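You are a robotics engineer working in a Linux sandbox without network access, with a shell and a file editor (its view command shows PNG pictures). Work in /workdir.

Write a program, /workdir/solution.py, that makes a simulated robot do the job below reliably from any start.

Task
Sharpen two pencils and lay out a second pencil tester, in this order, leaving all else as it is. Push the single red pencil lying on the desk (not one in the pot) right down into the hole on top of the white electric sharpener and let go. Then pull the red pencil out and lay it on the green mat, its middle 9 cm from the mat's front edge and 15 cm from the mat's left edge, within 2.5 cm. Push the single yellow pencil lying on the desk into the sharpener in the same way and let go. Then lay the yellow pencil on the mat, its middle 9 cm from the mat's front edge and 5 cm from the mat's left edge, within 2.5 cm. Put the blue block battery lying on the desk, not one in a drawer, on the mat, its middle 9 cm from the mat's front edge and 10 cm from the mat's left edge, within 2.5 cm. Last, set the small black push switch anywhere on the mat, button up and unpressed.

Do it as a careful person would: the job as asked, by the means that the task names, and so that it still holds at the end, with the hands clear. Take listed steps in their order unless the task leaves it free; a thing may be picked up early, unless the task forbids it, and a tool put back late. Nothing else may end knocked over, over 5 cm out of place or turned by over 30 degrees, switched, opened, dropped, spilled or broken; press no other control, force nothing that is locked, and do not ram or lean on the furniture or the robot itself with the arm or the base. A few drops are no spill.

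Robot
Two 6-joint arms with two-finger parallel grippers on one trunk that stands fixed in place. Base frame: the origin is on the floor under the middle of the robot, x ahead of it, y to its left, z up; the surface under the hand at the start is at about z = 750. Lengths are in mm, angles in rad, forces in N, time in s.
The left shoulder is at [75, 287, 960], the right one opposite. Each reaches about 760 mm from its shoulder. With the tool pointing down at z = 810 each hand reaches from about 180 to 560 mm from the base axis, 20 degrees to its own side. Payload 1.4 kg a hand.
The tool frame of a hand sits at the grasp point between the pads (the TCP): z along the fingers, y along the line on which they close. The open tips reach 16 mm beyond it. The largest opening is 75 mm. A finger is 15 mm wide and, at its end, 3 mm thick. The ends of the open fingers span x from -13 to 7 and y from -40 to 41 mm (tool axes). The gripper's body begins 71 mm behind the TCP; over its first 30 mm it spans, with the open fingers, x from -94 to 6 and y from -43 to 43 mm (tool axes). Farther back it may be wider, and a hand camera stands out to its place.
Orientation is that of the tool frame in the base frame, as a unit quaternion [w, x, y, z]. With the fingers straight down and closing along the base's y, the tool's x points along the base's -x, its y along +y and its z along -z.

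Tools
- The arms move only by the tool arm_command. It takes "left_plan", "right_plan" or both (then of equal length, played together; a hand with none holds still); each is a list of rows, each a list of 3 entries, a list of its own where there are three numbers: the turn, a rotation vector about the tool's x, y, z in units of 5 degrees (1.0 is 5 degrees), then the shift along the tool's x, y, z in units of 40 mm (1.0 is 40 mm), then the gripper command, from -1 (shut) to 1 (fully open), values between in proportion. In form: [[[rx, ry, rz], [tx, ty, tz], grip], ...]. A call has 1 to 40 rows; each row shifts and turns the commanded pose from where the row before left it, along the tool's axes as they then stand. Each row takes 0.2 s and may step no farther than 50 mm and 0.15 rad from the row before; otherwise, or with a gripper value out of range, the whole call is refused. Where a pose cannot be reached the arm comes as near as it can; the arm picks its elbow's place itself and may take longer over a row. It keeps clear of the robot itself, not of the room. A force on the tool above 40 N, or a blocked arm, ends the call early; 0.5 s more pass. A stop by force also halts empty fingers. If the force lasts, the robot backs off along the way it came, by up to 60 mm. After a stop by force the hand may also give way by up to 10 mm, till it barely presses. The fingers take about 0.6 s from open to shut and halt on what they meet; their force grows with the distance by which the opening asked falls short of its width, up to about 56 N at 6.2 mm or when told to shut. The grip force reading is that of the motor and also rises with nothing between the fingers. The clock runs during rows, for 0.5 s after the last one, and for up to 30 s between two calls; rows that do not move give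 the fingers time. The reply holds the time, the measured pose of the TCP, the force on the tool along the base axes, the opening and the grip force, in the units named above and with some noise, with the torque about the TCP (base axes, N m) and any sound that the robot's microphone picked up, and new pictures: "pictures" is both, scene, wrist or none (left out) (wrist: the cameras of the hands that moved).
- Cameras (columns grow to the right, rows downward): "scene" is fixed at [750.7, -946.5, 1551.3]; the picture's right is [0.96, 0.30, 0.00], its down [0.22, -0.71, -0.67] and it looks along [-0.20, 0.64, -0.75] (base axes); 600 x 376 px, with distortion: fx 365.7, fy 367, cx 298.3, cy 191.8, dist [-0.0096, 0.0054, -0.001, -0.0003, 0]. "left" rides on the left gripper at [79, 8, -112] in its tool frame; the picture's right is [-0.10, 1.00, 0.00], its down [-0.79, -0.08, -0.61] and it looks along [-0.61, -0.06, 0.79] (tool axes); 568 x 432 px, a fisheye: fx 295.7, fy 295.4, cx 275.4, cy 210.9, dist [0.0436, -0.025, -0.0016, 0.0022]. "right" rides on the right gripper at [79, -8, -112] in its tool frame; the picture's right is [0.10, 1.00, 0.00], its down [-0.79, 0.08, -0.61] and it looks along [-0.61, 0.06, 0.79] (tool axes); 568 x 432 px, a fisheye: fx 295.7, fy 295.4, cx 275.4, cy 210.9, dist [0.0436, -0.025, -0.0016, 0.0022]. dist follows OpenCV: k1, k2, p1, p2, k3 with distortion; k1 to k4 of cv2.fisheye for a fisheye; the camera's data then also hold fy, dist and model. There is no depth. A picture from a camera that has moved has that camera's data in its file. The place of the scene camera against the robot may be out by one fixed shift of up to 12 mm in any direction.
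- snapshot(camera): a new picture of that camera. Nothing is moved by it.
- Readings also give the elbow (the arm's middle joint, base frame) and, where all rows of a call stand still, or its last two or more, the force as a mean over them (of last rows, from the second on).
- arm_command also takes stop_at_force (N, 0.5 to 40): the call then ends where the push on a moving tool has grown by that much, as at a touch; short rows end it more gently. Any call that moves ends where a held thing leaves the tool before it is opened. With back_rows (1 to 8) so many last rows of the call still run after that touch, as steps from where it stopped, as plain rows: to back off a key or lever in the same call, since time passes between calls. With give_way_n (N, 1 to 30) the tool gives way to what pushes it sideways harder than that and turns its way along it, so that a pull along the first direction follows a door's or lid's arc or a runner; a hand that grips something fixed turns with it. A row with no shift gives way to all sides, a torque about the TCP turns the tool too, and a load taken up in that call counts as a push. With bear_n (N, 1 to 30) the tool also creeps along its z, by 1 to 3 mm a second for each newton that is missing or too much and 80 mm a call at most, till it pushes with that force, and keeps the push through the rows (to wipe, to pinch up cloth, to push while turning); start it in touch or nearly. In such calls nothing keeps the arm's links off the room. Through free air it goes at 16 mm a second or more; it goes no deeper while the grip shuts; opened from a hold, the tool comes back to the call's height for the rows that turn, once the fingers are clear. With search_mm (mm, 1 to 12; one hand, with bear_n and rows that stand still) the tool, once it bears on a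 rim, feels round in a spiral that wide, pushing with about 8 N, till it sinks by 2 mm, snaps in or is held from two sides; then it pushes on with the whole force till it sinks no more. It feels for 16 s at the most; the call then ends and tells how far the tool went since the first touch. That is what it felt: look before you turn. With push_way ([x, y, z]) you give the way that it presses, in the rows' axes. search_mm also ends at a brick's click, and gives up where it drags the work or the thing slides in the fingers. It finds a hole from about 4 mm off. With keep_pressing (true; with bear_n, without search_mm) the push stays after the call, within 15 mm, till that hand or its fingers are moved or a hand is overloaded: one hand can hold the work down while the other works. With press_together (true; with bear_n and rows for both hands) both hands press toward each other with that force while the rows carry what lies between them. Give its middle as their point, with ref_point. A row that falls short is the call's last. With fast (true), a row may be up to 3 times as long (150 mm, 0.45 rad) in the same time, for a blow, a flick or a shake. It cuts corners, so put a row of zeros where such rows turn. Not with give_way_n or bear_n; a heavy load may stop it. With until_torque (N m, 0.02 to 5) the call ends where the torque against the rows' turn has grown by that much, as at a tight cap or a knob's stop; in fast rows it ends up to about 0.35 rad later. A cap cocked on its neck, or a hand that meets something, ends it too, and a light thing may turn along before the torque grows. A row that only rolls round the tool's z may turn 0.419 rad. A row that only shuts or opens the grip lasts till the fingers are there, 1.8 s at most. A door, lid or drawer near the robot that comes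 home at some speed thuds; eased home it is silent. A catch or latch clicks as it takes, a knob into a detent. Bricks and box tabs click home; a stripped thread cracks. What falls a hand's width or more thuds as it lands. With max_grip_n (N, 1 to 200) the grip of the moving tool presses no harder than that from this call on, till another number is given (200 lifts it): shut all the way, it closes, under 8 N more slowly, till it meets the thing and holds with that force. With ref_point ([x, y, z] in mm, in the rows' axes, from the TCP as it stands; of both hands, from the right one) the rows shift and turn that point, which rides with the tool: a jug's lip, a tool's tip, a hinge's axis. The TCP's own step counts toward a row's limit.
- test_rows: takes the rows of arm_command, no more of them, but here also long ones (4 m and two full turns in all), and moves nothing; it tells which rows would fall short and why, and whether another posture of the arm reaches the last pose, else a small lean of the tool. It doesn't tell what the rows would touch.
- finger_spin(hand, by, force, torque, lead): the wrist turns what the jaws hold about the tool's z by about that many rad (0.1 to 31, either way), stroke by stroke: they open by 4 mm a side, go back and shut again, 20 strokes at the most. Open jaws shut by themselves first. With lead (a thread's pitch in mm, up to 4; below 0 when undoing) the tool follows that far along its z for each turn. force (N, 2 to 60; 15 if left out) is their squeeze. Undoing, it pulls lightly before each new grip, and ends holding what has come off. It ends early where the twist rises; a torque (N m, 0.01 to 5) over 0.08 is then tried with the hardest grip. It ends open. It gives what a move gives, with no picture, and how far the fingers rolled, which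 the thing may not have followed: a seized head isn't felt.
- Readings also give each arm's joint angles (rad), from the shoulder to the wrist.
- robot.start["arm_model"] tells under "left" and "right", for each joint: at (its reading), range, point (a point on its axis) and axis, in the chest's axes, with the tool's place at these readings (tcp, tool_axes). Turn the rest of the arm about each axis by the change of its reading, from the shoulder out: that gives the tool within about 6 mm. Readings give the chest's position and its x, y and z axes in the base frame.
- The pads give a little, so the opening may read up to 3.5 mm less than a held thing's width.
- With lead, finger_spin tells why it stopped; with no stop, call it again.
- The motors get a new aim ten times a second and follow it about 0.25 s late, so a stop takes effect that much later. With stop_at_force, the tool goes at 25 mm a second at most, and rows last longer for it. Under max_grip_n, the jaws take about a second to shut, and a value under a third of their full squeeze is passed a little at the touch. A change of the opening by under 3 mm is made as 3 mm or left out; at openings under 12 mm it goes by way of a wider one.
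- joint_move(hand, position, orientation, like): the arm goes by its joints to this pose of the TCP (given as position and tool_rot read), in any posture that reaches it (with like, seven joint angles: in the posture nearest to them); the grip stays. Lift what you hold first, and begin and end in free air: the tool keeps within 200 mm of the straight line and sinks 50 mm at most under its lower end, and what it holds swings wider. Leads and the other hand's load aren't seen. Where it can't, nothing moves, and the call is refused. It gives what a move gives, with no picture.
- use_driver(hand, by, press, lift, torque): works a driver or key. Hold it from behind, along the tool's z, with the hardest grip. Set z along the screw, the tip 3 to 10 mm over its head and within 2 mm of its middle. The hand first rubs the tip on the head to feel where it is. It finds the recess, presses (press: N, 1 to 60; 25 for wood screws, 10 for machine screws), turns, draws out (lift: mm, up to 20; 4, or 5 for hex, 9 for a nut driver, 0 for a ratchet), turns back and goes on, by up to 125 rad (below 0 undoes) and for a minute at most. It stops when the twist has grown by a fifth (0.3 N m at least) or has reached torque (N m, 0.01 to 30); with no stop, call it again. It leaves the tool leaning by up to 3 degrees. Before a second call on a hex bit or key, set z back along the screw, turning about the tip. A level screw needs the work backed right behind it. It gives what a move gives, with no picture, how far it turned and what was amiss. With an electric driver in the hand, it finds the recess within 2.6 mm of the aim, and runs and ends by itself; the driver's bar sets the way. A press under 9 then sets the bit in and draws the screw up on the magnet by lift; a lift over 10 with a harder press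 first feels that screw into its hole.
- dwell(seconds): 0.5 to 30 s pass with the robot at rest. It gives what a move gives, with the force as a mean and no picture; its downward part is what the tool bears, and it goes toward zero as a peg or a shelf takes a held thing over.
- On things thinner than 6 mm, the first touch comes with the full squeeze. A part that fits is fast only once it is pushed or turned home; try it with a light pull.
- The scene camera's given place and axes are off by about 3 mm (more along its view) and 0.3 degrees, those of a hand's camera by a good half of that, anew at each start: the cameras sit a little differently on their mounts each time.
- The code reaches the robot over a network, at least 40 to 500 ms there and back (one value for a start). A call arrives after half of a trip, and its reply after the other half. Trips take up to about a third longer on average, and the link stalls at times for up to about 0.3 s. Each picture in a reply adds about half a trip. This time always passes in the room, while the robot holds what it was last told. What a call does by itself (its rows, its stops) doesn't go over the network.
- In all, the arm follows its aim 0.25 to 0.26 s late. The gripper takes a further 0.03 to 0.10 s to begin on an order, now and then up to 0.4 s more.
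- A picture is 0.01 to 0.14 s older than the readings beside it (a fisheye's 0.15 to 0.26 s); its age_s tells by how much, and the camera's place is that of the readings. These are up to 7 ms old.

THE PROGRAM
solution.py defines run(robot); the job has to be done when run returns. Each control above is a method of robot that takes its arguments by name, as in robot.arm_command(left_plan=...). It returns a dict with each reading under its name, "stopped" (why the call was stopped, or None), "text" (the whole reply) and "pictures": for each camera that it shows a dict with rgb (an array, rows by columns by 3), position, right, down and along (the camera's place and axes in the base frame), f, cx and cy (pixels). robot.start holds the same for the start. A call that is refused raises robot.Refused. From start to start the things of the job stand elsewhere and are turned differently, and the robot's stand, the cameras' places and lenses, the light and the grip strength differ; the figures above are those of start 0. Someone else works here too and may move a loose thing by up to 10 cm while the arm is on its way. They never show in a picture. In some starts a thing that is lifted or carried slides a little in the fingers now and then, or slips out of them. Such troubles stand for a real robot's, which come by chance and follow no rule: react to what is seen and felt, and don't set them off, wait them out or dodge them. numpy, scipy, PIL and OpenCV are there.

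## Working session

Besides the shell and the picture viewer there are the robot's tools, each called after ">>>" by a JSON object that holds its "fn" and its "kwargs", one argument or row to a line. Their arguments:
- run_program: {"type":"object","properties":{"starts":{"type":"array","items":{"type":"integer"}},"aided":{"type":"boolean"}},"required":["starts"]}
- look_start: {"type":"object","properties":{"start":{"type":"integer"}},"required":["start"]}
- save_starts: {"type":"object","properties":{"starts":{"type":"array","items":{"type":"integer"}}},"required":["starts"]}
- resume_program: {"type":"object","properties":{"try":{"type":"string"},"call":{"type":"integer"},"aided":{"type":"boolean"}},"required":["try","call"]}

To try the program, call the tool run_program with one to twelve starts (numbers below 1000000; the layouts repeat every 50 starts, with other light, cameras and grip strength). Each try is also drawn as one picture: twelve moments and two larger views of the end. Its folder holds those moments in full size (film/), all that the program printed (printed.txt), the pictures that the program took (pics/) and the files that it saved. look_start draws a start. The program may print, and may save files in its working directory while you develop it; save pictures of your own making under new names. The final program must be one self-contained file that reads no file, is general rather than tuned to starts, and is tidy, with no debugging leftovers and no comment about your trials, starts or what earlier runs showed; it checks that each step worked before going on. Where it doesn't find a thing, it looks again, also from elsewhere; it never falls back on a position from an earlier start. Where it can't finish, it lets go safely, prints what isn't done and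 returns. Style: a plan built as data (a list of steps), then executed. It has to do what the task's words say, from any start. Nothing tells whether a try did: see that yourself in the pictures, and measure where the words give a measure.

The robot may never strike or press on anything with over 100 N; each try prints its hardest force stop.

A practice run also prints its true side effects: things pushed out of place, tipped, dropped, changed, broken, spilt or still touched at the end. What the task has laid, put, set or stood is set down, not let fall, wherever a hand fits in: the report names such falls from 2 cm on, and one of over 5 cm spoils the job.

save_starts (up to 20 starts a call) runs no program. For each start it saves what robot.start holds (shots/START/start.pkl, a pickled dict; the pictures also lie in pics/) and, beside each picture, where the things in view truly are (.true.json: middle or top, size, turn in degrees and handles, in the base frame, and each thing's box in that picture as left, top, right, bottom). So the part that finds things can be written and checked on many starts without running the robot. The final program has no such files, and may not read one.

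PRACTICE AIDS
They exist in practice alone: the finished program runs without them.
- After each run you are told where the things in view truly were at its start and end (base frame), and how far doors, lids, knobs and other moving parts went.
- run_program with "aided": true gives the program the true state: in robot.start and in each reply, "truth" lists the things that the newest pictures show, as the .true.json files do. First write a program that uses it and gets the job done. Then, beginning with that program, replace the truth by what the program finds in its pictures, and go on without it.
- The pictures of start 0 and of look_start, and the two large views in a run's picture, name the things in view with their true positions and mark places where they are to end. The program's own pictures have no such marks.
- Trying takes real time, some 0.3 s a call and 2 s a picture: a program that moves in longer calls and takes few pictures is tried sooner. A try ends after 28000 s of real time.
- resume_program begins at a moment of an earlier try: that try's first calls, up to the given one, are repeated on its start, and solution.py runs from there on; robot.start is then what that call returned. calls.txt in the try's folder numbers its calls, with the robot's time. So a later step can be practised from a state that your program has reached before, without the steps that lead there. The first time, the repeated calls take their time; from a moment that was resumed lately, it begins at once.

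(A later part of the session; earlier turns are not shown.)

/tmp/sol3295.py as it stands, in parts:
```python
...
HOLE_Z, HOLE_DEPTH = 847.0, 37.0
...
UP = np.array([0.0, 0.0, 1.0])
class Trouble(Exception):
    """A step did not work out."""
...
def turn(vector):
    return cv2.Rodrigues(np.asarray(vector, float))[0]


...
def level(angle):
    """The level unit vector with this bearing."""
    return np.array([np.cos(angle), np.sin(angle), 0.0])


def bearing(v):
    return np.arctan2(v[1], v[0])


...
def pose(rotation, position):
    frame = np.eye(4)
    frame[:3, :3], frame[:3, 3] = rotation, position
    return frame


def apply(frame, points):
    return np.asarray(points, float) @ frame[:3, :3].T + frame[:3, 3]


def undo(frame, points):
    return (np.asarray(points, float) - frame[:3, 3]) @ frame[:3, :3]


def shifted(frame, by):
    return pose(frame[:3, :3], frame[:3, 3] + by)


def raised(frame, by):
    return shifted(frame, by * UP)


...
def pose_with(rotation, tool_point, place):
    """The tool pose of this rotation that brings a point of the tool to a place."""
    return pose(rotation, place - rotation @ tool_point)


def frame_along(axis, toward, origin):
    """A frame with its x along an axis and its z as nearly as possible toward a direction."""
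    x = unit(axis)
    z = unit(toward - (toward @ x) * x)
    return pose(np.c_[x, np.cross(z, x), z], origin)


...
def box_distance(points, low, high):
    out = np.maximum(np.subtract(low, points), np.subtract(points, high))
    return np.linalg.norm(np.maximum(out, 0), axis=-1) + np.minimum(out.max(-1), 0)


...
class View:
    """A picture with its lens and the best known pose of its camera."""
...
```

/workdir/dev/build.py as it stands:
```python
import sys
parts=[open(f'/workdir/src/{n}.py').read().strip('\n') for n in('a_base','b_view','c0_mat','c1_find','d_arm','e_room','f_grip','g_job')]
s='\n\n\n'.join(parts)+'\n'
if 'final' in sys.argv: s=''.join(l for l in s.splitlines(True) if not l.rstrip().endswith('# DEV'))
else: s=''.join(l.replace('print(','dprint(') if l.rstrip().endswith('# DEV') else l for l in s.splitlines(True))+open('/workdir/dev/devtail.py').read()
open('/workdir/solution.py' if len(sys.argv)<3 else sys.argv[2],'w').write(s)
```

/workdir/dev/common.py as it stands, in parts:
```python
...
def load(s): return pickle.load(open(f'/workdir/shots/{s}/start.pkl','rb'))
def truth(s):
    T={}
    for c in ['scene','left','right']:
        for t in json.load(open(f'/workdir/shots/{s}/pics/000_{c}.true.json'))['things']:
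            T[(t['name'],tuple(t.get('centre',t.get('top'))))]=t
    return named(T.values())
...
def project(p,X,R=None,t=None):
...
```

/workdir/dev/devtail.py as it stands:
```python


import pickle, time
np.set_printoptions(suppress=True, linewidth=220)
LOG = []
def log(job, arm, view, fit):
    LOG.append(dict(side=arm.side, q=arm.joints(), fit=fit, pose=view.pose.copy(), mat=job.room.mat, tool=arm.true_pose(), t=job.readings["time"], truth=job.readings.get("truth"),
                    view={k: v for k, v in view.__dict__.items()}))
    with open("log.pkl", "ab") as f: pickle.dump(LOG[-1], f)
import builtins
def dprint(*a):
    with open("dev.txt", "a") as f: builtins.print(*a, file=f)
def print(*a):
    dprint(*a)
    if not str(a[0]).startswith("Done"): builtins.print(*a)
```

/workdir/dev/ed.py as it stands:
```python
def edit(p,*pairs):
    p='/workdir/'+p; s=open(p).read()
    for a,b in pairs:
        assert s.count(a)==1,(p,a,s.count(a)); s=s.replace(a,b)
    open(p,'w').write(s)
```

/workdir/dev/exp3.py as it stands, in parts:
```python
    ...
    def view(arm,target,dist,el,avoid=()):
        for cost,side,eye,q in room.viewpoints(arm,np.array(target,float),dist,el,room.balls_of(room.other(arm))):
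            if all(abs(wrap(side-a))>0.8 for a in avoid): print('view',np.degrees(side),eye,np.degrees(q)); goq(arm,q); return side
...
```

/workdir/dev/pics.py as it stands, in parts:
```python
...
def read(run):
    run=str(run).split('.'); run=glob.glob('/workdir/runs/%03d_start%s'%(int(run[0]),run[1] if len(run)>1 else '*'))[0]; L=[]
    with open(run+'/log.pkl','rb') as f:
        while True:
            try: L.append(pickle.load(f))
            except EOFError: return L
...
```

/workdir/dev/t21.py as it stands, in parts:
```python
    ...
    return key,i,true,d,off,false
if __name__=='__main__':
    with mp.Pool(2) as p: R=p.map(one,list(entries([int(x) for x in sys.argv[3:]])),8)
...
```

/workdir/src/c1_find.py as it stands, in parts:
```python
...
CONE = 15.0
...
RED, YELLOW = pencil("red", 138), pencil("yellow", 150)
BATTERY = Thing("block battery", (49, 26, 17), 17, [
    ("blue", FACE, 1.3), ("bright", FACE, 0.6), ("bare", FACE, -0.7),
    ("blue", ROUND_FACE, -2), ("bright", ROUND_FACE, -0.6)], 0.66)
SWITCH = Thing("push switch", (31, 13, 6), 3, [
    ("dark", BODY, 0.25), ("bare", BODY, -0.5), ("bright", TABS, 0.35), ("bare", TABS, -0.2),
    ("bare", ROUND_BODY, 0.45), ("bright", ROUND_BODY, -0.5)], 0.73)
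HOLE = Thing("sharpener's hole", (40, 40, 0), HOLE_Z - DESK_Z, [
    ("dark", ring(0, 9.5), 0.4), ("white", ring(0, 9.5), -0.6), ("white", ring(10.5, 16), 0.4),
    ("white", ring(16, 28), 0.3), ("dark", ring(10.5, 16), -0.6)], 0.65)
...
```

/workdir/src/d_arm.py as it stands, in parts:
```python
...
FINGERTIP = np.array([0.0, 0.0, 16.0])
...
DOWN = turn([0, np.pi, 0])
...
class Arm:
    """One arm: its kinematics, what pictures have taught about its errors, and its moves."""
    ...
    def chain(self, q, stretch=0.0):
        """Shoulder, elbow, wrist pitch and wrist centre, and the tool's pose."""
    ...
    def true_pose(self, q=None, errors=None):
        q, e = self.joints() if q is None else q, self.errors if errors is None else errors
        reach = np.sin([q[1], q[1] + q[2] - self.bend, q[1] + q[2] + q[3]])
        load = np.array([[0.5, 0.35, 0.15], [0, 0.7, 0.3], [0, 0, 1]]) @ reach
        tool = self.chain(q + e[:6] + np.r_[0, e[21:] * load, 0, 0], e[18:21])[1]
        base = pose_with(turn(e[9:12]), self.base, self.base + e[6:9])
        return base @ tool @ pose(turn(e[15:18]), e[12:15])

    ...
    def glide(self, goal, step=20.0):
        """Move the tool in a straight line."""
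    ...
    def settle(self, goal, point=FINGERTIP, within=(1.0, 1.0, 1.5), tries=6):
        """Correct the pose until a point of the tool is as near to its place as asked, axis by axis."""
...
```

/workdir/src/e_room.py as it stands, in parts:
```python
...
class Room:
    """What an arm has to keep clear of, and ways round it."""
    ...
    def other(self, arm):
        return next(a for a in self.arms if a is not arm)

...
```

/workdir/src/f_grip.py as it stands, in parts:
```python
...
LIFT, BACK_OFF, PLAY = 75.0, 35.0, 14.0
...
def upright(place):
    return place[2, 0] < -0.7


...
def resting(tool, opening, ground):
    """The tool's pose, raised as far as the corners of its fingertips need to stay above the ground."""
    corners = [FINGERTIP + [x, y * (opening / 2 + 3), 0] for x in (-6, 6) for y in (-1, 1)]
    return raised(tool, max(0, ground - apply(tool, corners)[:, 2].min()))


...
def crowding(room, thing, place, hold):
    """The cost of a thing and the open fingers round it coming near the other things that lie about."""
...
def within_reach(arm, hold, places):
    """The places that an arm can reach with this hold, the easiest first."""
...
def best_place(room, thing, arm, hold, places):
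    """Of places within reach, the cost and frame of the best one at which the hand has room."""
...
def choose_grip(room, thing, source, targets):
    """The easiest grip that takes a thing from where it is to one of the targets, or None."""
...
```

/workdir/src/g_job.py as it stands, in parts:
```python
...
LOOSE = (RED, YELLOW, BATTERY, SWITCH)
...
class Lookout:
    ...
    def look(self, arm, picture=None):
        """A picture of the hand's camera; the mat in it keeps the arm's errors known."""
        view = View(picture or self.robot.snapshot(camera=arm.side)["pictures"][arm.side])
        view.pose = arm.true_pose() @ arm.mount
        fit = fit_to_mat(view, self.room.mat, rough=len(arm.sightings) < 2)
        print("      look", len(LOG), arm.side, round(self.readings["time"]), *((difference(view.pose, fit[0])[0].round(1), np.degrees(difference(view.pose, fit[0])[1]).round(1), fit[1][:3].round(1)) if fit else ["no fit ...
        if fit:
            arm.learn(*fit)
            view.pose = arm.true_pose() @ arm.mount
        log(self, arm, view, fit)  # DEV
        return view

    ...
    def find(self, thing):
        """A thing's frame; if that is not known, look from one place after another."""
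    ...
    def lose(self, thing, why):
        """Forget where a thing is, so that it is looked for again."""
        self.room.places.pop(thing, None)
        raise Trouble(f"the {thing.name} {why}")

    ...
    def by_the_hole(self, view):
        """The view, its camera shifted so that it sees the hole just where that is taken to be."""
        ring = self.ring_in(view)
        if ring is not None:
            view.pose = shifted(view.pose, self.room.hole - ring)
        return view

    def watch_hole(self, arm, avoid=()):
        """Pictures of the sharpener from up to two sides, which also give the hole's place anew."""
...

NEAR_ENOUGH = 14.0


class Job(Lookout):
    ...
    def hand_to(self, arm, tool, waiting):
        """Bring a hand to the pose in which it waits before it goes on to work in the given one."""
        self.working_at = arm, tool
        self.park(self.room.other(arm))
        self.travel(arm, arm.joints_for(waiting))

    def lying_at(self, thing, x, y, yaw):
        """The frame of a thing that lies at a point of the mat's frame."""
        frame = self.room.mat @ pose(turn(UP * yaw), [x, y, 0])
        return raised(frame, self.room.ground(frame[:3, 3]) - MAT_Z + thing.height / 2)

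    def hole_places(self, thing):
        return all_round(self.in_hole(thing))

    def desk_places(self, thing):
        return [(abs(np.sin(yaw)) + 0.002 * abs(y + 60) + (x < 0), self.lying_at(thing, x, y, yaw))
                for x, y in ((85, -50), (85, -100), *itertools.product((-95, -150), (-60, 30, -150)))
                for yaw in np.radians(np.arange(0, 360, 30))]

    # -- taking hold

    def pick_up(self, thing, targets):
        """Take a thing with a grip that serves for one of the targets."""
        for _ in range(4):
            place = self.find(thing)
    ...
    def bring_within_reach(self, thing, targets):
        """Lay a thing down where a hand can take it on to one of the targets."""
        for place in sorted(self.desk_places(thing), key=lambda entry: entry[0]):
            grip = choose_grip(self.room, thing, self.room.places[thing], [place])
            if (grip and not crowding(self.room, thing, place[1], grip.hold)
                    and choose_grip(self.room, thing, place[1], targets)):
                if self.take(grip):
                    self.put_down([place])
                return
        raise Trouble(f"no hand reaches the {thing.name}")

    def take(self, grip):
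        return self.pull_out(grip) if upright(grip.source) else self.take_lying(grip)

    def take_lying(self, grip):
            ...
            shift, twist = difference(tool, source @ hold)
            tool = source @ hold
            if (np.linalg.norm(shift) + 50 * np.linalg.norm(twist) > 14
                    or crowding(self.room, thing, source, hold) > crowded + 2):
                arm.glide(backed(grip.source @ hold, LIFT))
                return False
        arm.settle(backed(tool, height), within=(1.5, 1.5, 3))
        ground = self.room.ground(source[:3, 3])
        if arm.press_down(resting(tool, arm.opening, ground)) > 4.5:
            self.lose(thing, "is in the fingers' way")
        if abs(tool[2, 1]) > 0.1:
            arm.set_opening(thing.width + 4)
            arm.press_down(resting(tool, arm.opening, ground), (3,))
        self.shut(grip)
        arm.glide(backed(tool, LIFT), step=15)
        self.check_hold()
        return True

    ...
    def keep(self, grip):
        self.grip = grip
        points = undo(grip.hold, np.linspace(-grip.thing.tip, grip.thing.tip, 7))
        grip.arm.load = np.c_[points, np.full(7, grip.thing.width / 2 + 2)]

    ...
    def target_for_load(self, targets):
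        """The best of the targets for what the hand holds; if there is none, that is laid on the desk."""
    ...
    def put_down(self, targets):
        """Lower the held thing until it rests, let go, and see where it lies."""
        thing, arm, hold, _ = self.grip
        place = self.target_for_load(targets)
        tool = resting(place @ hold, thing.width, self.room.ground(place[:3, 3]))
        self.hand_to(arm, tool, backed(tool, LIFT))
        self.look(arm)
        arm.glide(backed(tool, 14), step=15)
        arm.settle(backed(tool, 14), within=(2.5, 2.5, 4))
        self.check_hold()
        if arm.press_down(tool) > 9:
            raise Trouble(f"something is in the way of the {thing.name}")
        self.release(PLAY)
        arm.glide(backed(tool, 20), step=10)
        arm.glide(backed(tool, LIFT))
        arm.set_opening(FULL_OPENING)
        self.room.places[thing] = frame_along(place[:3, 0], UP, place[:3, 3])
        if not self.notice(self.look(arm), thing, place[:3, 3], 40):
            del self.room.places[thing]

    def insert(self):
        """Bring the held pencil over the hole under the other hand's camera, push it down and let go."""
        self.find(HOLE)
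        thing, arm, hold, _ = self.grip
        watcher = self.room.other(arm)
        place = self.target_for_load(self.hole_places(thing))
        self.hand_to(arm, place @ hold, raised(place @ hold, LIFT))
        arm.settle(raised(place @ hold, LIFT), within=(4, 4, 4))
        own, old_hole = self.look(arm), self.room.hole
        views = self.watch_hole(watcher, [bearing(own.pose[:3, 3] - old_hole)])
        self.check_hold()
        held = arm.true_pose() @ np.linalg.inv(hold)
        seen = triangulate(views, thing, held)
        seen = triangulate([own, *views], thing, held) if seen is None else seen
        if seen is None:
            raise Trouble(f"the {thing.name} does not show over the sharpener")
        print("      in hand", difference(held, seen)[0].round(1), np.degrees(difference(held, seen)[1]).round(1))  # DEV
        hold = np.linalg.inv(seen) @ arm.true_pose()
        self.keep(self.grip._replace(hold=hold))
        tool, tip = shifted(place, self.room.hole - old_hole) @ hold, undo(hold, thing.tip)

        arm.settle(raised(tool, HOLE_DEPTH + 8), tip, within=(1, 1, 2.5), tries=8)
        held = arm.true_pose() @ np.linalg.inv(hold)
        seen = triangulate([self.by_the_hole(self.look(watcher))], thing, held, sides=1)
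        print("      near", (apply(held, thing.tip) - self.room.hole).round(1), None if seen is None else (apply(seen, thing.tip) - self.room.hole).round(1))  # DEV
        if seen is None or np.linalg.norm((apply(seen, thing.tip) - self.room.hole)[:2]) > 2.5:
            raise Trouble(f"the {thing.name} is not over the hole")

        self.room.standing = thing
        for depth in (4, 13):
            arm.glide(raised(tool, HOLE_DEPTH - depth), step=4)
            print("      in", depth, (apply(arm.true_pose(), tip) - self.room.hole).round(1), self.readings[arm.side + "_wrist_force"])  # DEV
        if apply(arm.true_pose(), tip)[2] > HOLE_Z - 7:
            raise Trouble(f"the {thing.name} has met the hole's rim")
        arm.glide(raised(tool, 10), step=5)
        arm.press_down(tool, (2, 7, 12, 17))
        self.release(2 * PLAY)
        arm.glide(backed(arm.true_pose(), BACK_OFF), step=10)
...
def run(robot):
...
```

```bash
cd /workdir && python3 - <<'E'
import sys; sys.path.insert(0,'/workdir/dev')
from ed import edit
edit('src/g_job.py',
('''        if arm.press_down(resting(tool, arm.opening, ground)) > 4.5:
''','''        if arm.press_down(resting(tool, arm.opening, ground)) > 8:
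'''),
('if arm.press_down(tool) > 9:','if arm.press_down(tool) > 11:'),
('''    def insert(self):
        """Bring the held pencil over the hole under the other hand's camera, push it down and let go."""
        self.find(HOLE)
        thing, arm, hold, _ = self.grip
        watcher = self.room.other(arm)
        place = self.target_for_load(self.hole_places(thing))
        self.hand_to(arm, place @ hold, raised(place @ hold, LIFT))
        arm.settle(raised(place @ hold, LIFT), within=(4, 4, 4))
        own, old_hole = self.look(arm), self.room.hole
        views = self.watch_hole(watcher, [bearing(own.pose[:3, 3] - old_hole)])
''','''    def hold_over_hole(self):
        """Bring the held pencil over the sharpener and measure it there; gives the frame that it has to reach."""
        self.find(HOLE)
        thing, arm, hold, _ = self.grip
        place = self.target_for_load(self.hole_places(thing))
        self.hand_to(arm, place @ hold, raised(place @ hold, LIFT))
        arm.settle(raised(place @ hold, LIFT), within=(4, 4, 4))
        own, old_hole = self.look(arm), self.room.hole
        views = self.watch_hole(self.room.other(arm), [bearing(own.pose[:3, 3] - old_hole)])
'''),
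('''        hold = np.linalg.inv(seen) @ arm.true_pose()
        self.keep(self.grip._replace(hold=hold))
        tool, tip = shifted(place, self.room.hole - old_hole) @ hold, undo(hold, thing.tip)

        arm.settle(raised(tool, HOLE_DEPTH + 8), tip, within=(1, 1, 2.5), tries=8)
        held = arm.true_pose() @ np.linalg.inv(hold)
        seen = triangulate([self.by_the_hole(self.look(watcher))], thing, held, sides=1)
        print("      near", (apply(held, thing.tip) - self.room.hole).round(1), None if seen is None else (apply(seen, thing.tip) - self.room.hole).round(1))  # DEV
        if seen is None or np.linalg.norm((apply(seen, thing.tip) - self.room.hole)[:2]) > 2.5:
            raise Trouble(f"the {thing.name} is not over the hole")

        self.room.standing = thing
''','''        self.keep(self.grip._replace(hold=np.linalg.inv(seen) @ arm.true_pose()))
        return shifted(place, self.room.hole - old_hole)

    def line_up(self, place):
        """Bring the point just over the hole under the other hand's camera; gives the tool's pose at the bottom."""
        thing, arm, hold, _ = self.grip
        error = np.zeros(3)
        for _ in range(3):
            tool = shifted(place @ hold, -error * [1, 1, 0])
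            arm.settle(raised(tool, HOLE_DEPTH + 9), undo(hold, thing.tip), within=(1, 1, 2.5), tries=8)
            held = arm.true_pose() @ np.linalg.inv(hold)
            seen = triangulate([self.by_the_hole(self.look(self.room.other(arm)))], thing, held, sides=1)
            print("      near", (apply(held, thing.tip) - self.room.hole).round(1), None if seen is None else (apply(seen, thing.tip) - self.room.hole).round(1))  # DEV
            if seen is None:
                break
            error = apply(seen, thing.tip) - apply(held, thing.tip)
            if np.linalg.norm(error[:2]) > 4:
                break
            if np.linalg.norm((apply(seen, thing.tip) - self.room.hole)[:2]) < 2.2:
                return tool
        raise Trouble(f"the {thing.name} is not over the hole")

    def insert(self):
        """Push the held pencil down into the hole, let go, and see how it stands."""
        tool = self.line_up(self.hold_over_hole())
        thing, arm, hold, _ = self.grip
        watcher, tip = self.room.other(arm), undo(hold, thing.tip)
        self.room.standing = thing
'''))
E
python3 dev/build.py
cat > dev/sim.py <<'E'
# whole job with ideal moves and perception, plus moves and drops: sim.py SEED P_MOVE P_DROP [starts]
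import sys,time,os,traceback,io,contextlib; sys.path.insert(0,'/workdir/dev')
import common, multiprocessing as mp
os.system('python3 /workdir/dev/build.py final /tmp/sim%d.py'%os.getpid()); exec(open('/tmp/sim%d.py'%os.getpid()).read())
cv2.setNumThreads(1); np.set_printoptions(suppress=True,linewidth=250,precision=1)
seed=int(sys.argv[1]); PM=float(sys.argv[2]); PD=float(sys.argv[3]); W={}
def true_of(name):
    h=W['held']
    return h[1].true_pose()@h[2] if h and h[0]==name else W[name]
def visible(view,p):
    px=view.project(p); return 20<px[0]<548 and 15<px[1]<(400 if abs(px[0]-284)>170 else 290) and np.linalg.norm(p-view.pose[:3,3])<480
def locate(view,thing,plane,reach,spread=0):
    if thing is HOLE: f=pose(plane[:3,:3],W['hole'])
    else:
        f=true_of(thing.name)
        if f[2,3]>775: return .1,plane
        f=raised(shifted(f,-thing.pencil*CONE/2*f[:3,0]),thing.level-thing.height/2)
    return (1.,f) if abs(undo(plane,f[:3,3])[:2]).max()<reach and visible(view,f[:3,3]) else (.1,plane)
def cone_evidence(view,thing,frame): return .3
def triangulate(views,thing,expected,sides=2):
    f=true_of(thing.name)
    if np.linalg.norm(f[:3,3]-expected[:3,3])>40 or len(views)<sides: return None
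    return frame_along(f[:3,0],expected[:3,2],f[:3,3])
def shades(view,grid,cell):
    m=undo(W['M'],grid); bare=box_distance(m[...,:2],[105,-270],[290,-205])>0
    for t in LOOSE: c=np.array([t.length,t.width])/2; bare&=box_distance(undo(true_of(t.name),grid)[...,:2],-c,c)>0
    return dict(bare=bare*1.)
def flat(t,p,yaw):
    x,y,_=undo(W['M'],p); return pose(turn(UP*yaw),[p[0],p[1],(753 if 0<x<450 and -600<y<0 else 750)+t.height/2])
def free(t,f):
    pts=apply(f,np.linspace(-t.tip,t.tip,15))
    if np.linalg.norm(pts[:,:2]-W['hole'][:2],axis=1).min()<55 or pts[:,0].min()<170: return False
    return all(box_distance(undo(true_of(o.name),pts),-np.array([o.length,o.width,o.height])/2,np.array([o.length,o.width,o.height])/2).min()>t.width/2+1 for o in LOOSE if o is not t)
def scatter(t,f,far,twist,rng):
    for k in range(400):
        g=flat(t,f[:3,3]+level(rng.random()*6.3)*far*rng.random()*(1+k/50),bearing(f[:3,0])+rng.normal()*twist)
        if free(t,g): return g
class SimArm(Arm):
    def joints(s): return s.aim if hasattr(s,'aim') else Arm.joints(s)
    def width(s):
        h=W.get('held'); return h[3] if h and h[1] is s else getattr(s,'opening',75)
    def play(s,aims,step=0,rest=0):
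        h=W['held']; rng=W['rng']; W['n']+=1
        if aims: s.aim=np.array(aims[-1])
        if h and h[1] is s:
            t=[t for t in LOOSE if t.name==h[0]][0]; f=true_of(h[0]); drop=f[2,3]>800 and W['drops'] and rng.random()<.04
            if s.opening>h[3] or drop:
                W['held']=None
                if upright(f) and np.linalg.norm((apply(f,t.tip)-W['hole'])[:2])<4 and apply(f,t.tip)[2]<845: W[h[0]]=frame_along(-UP,level(0),W['hole']+(t.length/2-37)*UP); W['sharp'].append(h[0][0])
                elif f[2,3]>775: W[h[0]]=scatter(t,f,50,2 if upright(f) else .3,rng); W['ev'].append('drop %s %s'%(h[0][:3],undo(W['M'],W[h[0]][:3,3])[:2].round())); W['drops']-=1
                else: W[h[0]]=flat(t,f[:3,3],bearing(f[:3,0]))
        elif s.opening==0 and not aims:
            for t in LOOSE:
                c=np.array([t.length,t.width,t.height])/2
                if box_distance(undo(W[t.name],apply(s.true_pose(),[0,0,12])),-c,c)<4: W['held']=(t.name,s,np.linalg.inv(s.true_pose())@W[t.name],t.width-.5)
        elif aims and W['moves']:
            for t in LOOSE:
                d=np.linalg.norm(apply(s.true_pose(),FINGERTIP)-W[t.name][:3,3])
                if s.opening<70 and 40<d<100 and W[t.name][2,3]<775 and rng.random()<.3 and undo(W['M'],W[t.name][:3,3])[0]<0:
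                    W[t.name]=scatter(t,W[t.name],100,.25,rng); W['moves']-=1; W['ev'].append('move %s %s'%(t.name[:3],W[t.name][:2,3].round())); break
    def follow(s,path,step=0): s.play(path)
    def press_down(s,goal,overshoots=()): s.glide(goal); return 0
Arm0=Arm
class R:
    class Refused(Exception): pass
    def dwell(s,seconds): return {}
class SimJob(Job):
    def __init__(s,r):
        Job0.__init__(s,r); s.arms=[SimArm(r,a.side,s.readings) for a in s.arms]; rng=W['rng']
        for a in s.arms:
            a.errors[3:6]=rng.normal(size=3)*.04; q0=a.joints()
            a.errors[:3]=least_squares(lambda x:(a.true_pose(q0,np.r_[x,a.errors[3:]])-a.chain(q0)[1])[:3,3],np.zeros(3)).x; a.errors[6:9]=rng.normal(size=3)*4
    def find_the_mat(s): s.room=Room(W['M'],s.arms)
    def look(s,arm,picture=None):
        v=View.__new__(View); v.__dict__.update(W['v'].__dict__); v.pose=arm.true_pose()@arm.mount; arm.sightings.append(0); W['looks']+=1; return v
Job0=Job; Job=SimJob
def one(s):
    rng=np.random.default_rng(seed*100+s); r=R(); r.start=common.load(s); T=common.truth(s); a=np.radians(T['mat']['yaw']+90)
    W.clear(); W.update(rng=rng,held=None,n=0,looks=0,ev=[],sharp=[],moves=int(rng.random()<PM),drops=int(rng.random()<PD),v=View(r.start['pictures']['left']),hole=np.r_[T['hole']['top'][:2],847.],
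        M=pose(turn(UP*a),np.r_[T['mat']['centre'][:2],753]-225*level(a)+300*level(a+np.pi/2)))
    for k,t in dict(red=RED,yellow=YELLOW,battery=BATTERY,switch=SWITCH).items(): W[t.name]=flat(t,np.array(T[k]['centre']),np.radians(T[k]['yaw']+90*(k=='battery')))
    out=io.StringIO(); t0=time.time()
    with contextlib.redirect_stdout(out):
        try: run(r)
        except Exception: print('CRASH',traceback.format_exc()[-600:].replace('\n',' / '))
    at={t:undo(W['M'],true_of(t.name)[:3,3]) for t in LOOSE}
    ok=all(np.hypot(at[t][0]-90,at[t][1]+y)<20 for t,y in((RED,150),(BATTERY,100),(YELLOW,50))) and at[SWITCH][0]>0 and at[SWITCH][1]<0 and set(W['sharp'])=={'r','y'} and not W['held']
    tr=[l.replace('Trouble: the ','') for l in out.getvalue().split('\n') if l and not l.startswith('Done')]
    return ok,s,'%s %d looks %d %.0fs %s | %s'%('ok' if ok else 'FAIL',s,W['looks'],time.time()-t0,W['ev'],'; '.join('%dx %s'%(tr.count(l),l[:400 if l.startswith('CRASH') else 70]) for l in dict.fromkeys(tr))),len(tr)
if __name__=='__main__':
    S=list(map(int,sys.argv[4:])) or range(50); n=0
    with mp.Pool(2) as p:
        for ok,s,txt,k in p.imap(one,S):
            n+=ok
            if not ok or k>(PM>0)+(PD>0) or len(S)<8: print(txt,flush=True)
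    print(n,'of',len(S))
E
sed -i 's/class SimArm(Arm):/class SimArm(Arm):/' dev/sim.py; timeout 550 python3 dev/sim.py 1 0 0 0 7 16 36
```

```text
ok 0 looks 40 10s [] | 
ok 7 looks 43 11s [] | 
ok 16 looks 48 20s [] | 
ok 36 looks 45 9s [] | 
4 of 4
```

```bash
cd /workdir && time timeout 570 python3 dev/sim.py 2 1 1 | cut -c1-420
```

```text
real	9m30.016s
user	0m0.620s
sys	0m0.099s
```

```bash
cd /workdir && pkill -f dev/sim.py; timeout 200 python3 dev/sim.py 2 1 1 0 1 2 3 4 5 > dev/sim.txt 2>&1; cut -c1-420 dev/sim.txt; pkill -f dev/sim.py
```

```text
(no output)
```

```bash
cd /workdir && ps aux | grep -c "[s]im.py"; timeout 200 python3 dev/sim.py 2 1 1 0 1 2 3 4 5 > dev/sim.txt 2>&1; cut -c1-420 dev/sim.txt
```

```text
0
```

```bash
cd /workdir && cat > /tmp/dbg.py <<'E'
import sys,faulthandler; faulthandler.dump_traceback_later(70,exit=True)
sys.argv=['x','2','1','1']; __name__='x'; exec(open('/workdir/dev/sim.py').read())
print(one(0))
E
python3 /tmp/dbg.py 2>&1 | tail -20
```

```text
Timeout (0:01:10)!
Thread 0x00007fc3ff91a780 (most recent call first):
  File "<string>", line 514 in chain
  File "<string>", line 681 in arm_balls
  File "<string>", line 731 in clearances
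  File "<string>", line 886 in <genexpr>
  File "<string>", line 886 in best_place
  File "<string>", line 906 in choose_grip
  File "<string>", line 1164 in bring_within_reach
  File "<string>", line 1156 in pick_up
  File "<string>", line 1410 in lay
  File "<string>", line 1431 in attempt
  File "<string>", line 1455 in run
  File "<string>", line 84 in one
  File "/tmp/dbg.py", line 3 in <module>
```

```bash
cd /workdir && python3 - <<'E'
import sys; sys.path.insert(0,'/workdir/dev')
from ed import edit
edit('src/g_job.py',
('''        for place in sorted(self.desk_places(thing), key=lambda entry: entry[0]):
            grip = choose_grip(self.room, thing, self.room.places[thing], [place])
            if (grip and not crowding(self.room, thing, place[1], grip.hold)
                    and choose_grip(self.room, thing, place[1], targets)):
                if self.take(grip):
                    self.put_down([place])
                return
        raise Trouble(f"no hand reaches the {thing.name}")
''','''        places = self.desk_places(thing)
        while grip := choose_grip(self.room, thing, self.room.places[thing], places):
            place = self.place_for(grip, places)
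            if choose_grip(self.room, thing, place, targets):
                if self.take(grip):
                    self.put_down([(0.0, place)])
                return
            places = [entry for entry in places if entry[1] is not place]
        self.lose(thing, "is out of both hands' reach")
'''),
('''    def desk_places(self, thing):
        return [(abs(np.sin(yaw)) + 0.002 * abs(y + 60) + (x < 0), self.lying_at(thing, x, y, yaw))
                for x, y in ((85, -50), (85, -100), *itertools.product((-95, -150), (-60, 30, -150)))
                for yaw in np.radians(np.arange(0, 360, 30))]
''','''    def desk_places(self, thing):
        """Free frames in which a thing may be laid for a while."""
        places = [(abs(np.sin(yaw)) + 0.002 * abs(y + 60) + (x < 0), self.lying_at(thing, x, y, yaw))
                  for x, y in ((85, -50), (85, -100), *itertools.product((-95, -150), (-60, 30, -150)))
                  for yaw in np.radians(np.arange(0, 360, 30))]
        return [(cost, place) for cost, place in places if not crowding(self.room, thing, place, DOWN_ON_MIDDLE)]

    def place_for(self, grip, places):
        return best_place(self.room, grip.thing, grip.arm, grip.hold, within_reach(grip.arm, grip.hold, places))[1]
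'''),
('''        thing, arm, hold, _ = self.grip
        for places in (targets, self.desk_places(thing)):
            place = best_place(self.room, thing, arm, hold, within_reach(arm, hold, places))[1]
            if place is not None:
                if places is targets:
                    return place
                self.put_down([(0.0, place)])
                break
        raise Trouble(f"the {thing.name} has to be taken anew")
''','''        thing, place = self.grip.thing, self.place_for(self.grip, targets)
        if place is not None:
            return place
        place = self.place_for(self.grip, self.desk_places(thing))
        if place is not None:
            self.put_down([(0.0, place)])
        raise Trouble(f"the {thing.name} has to be taken anew")
'''),
('NEAR_ENOUGH = 14.0\n','NEAR_ENOUGH = 14.0\nDOWN_ON_MIDDLE = pose_with(DOWN, FINGERTIP, np.zeros(3))\n'))
E
python3 -V; (timeout 1500 python3 dev/sim.py 2 1 1 > dev/sim.txt 2>&1 &) ; sleep 560; cut -c1-420 dev/sim.txt
```

```text
Python 3.13.15
FAIL 0 looks 45 130s ['move yel [338.  39.]', 'drop red [ -9. 136.]'] | 1x red pencil is not in the fingers; 9x red pencil is out of both hands' reach; 1x Not done: lay the red pencil on the mat; push the yellow pencil into t
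FAIL 5 looks 44 67s ['move yel [310.  37.]', 'drop red [ 91. 206.]'] | 1x red pencil is not in the fingers; 9x red pencil is out of both hands' reach; 1x Not done: lay the red pencil on the mat; push the yellow pencil into t
FAIL 25 looks 22 82s ['drop red [113. 141.]'] | 1x red pencil is not in the fingers; 9x red pencil is out of both hands' reach; 1x Not done: push the red pencil into the sharpener; lay the red pencil o
```

```bash
cd /workdir && kill $(ps aux | awk '/[s]im.py 2/{print $2}'); python3 dev/build.py; cut -c1-300 dev/sim.txt | tail -n +4
```

```text
(no output)
```

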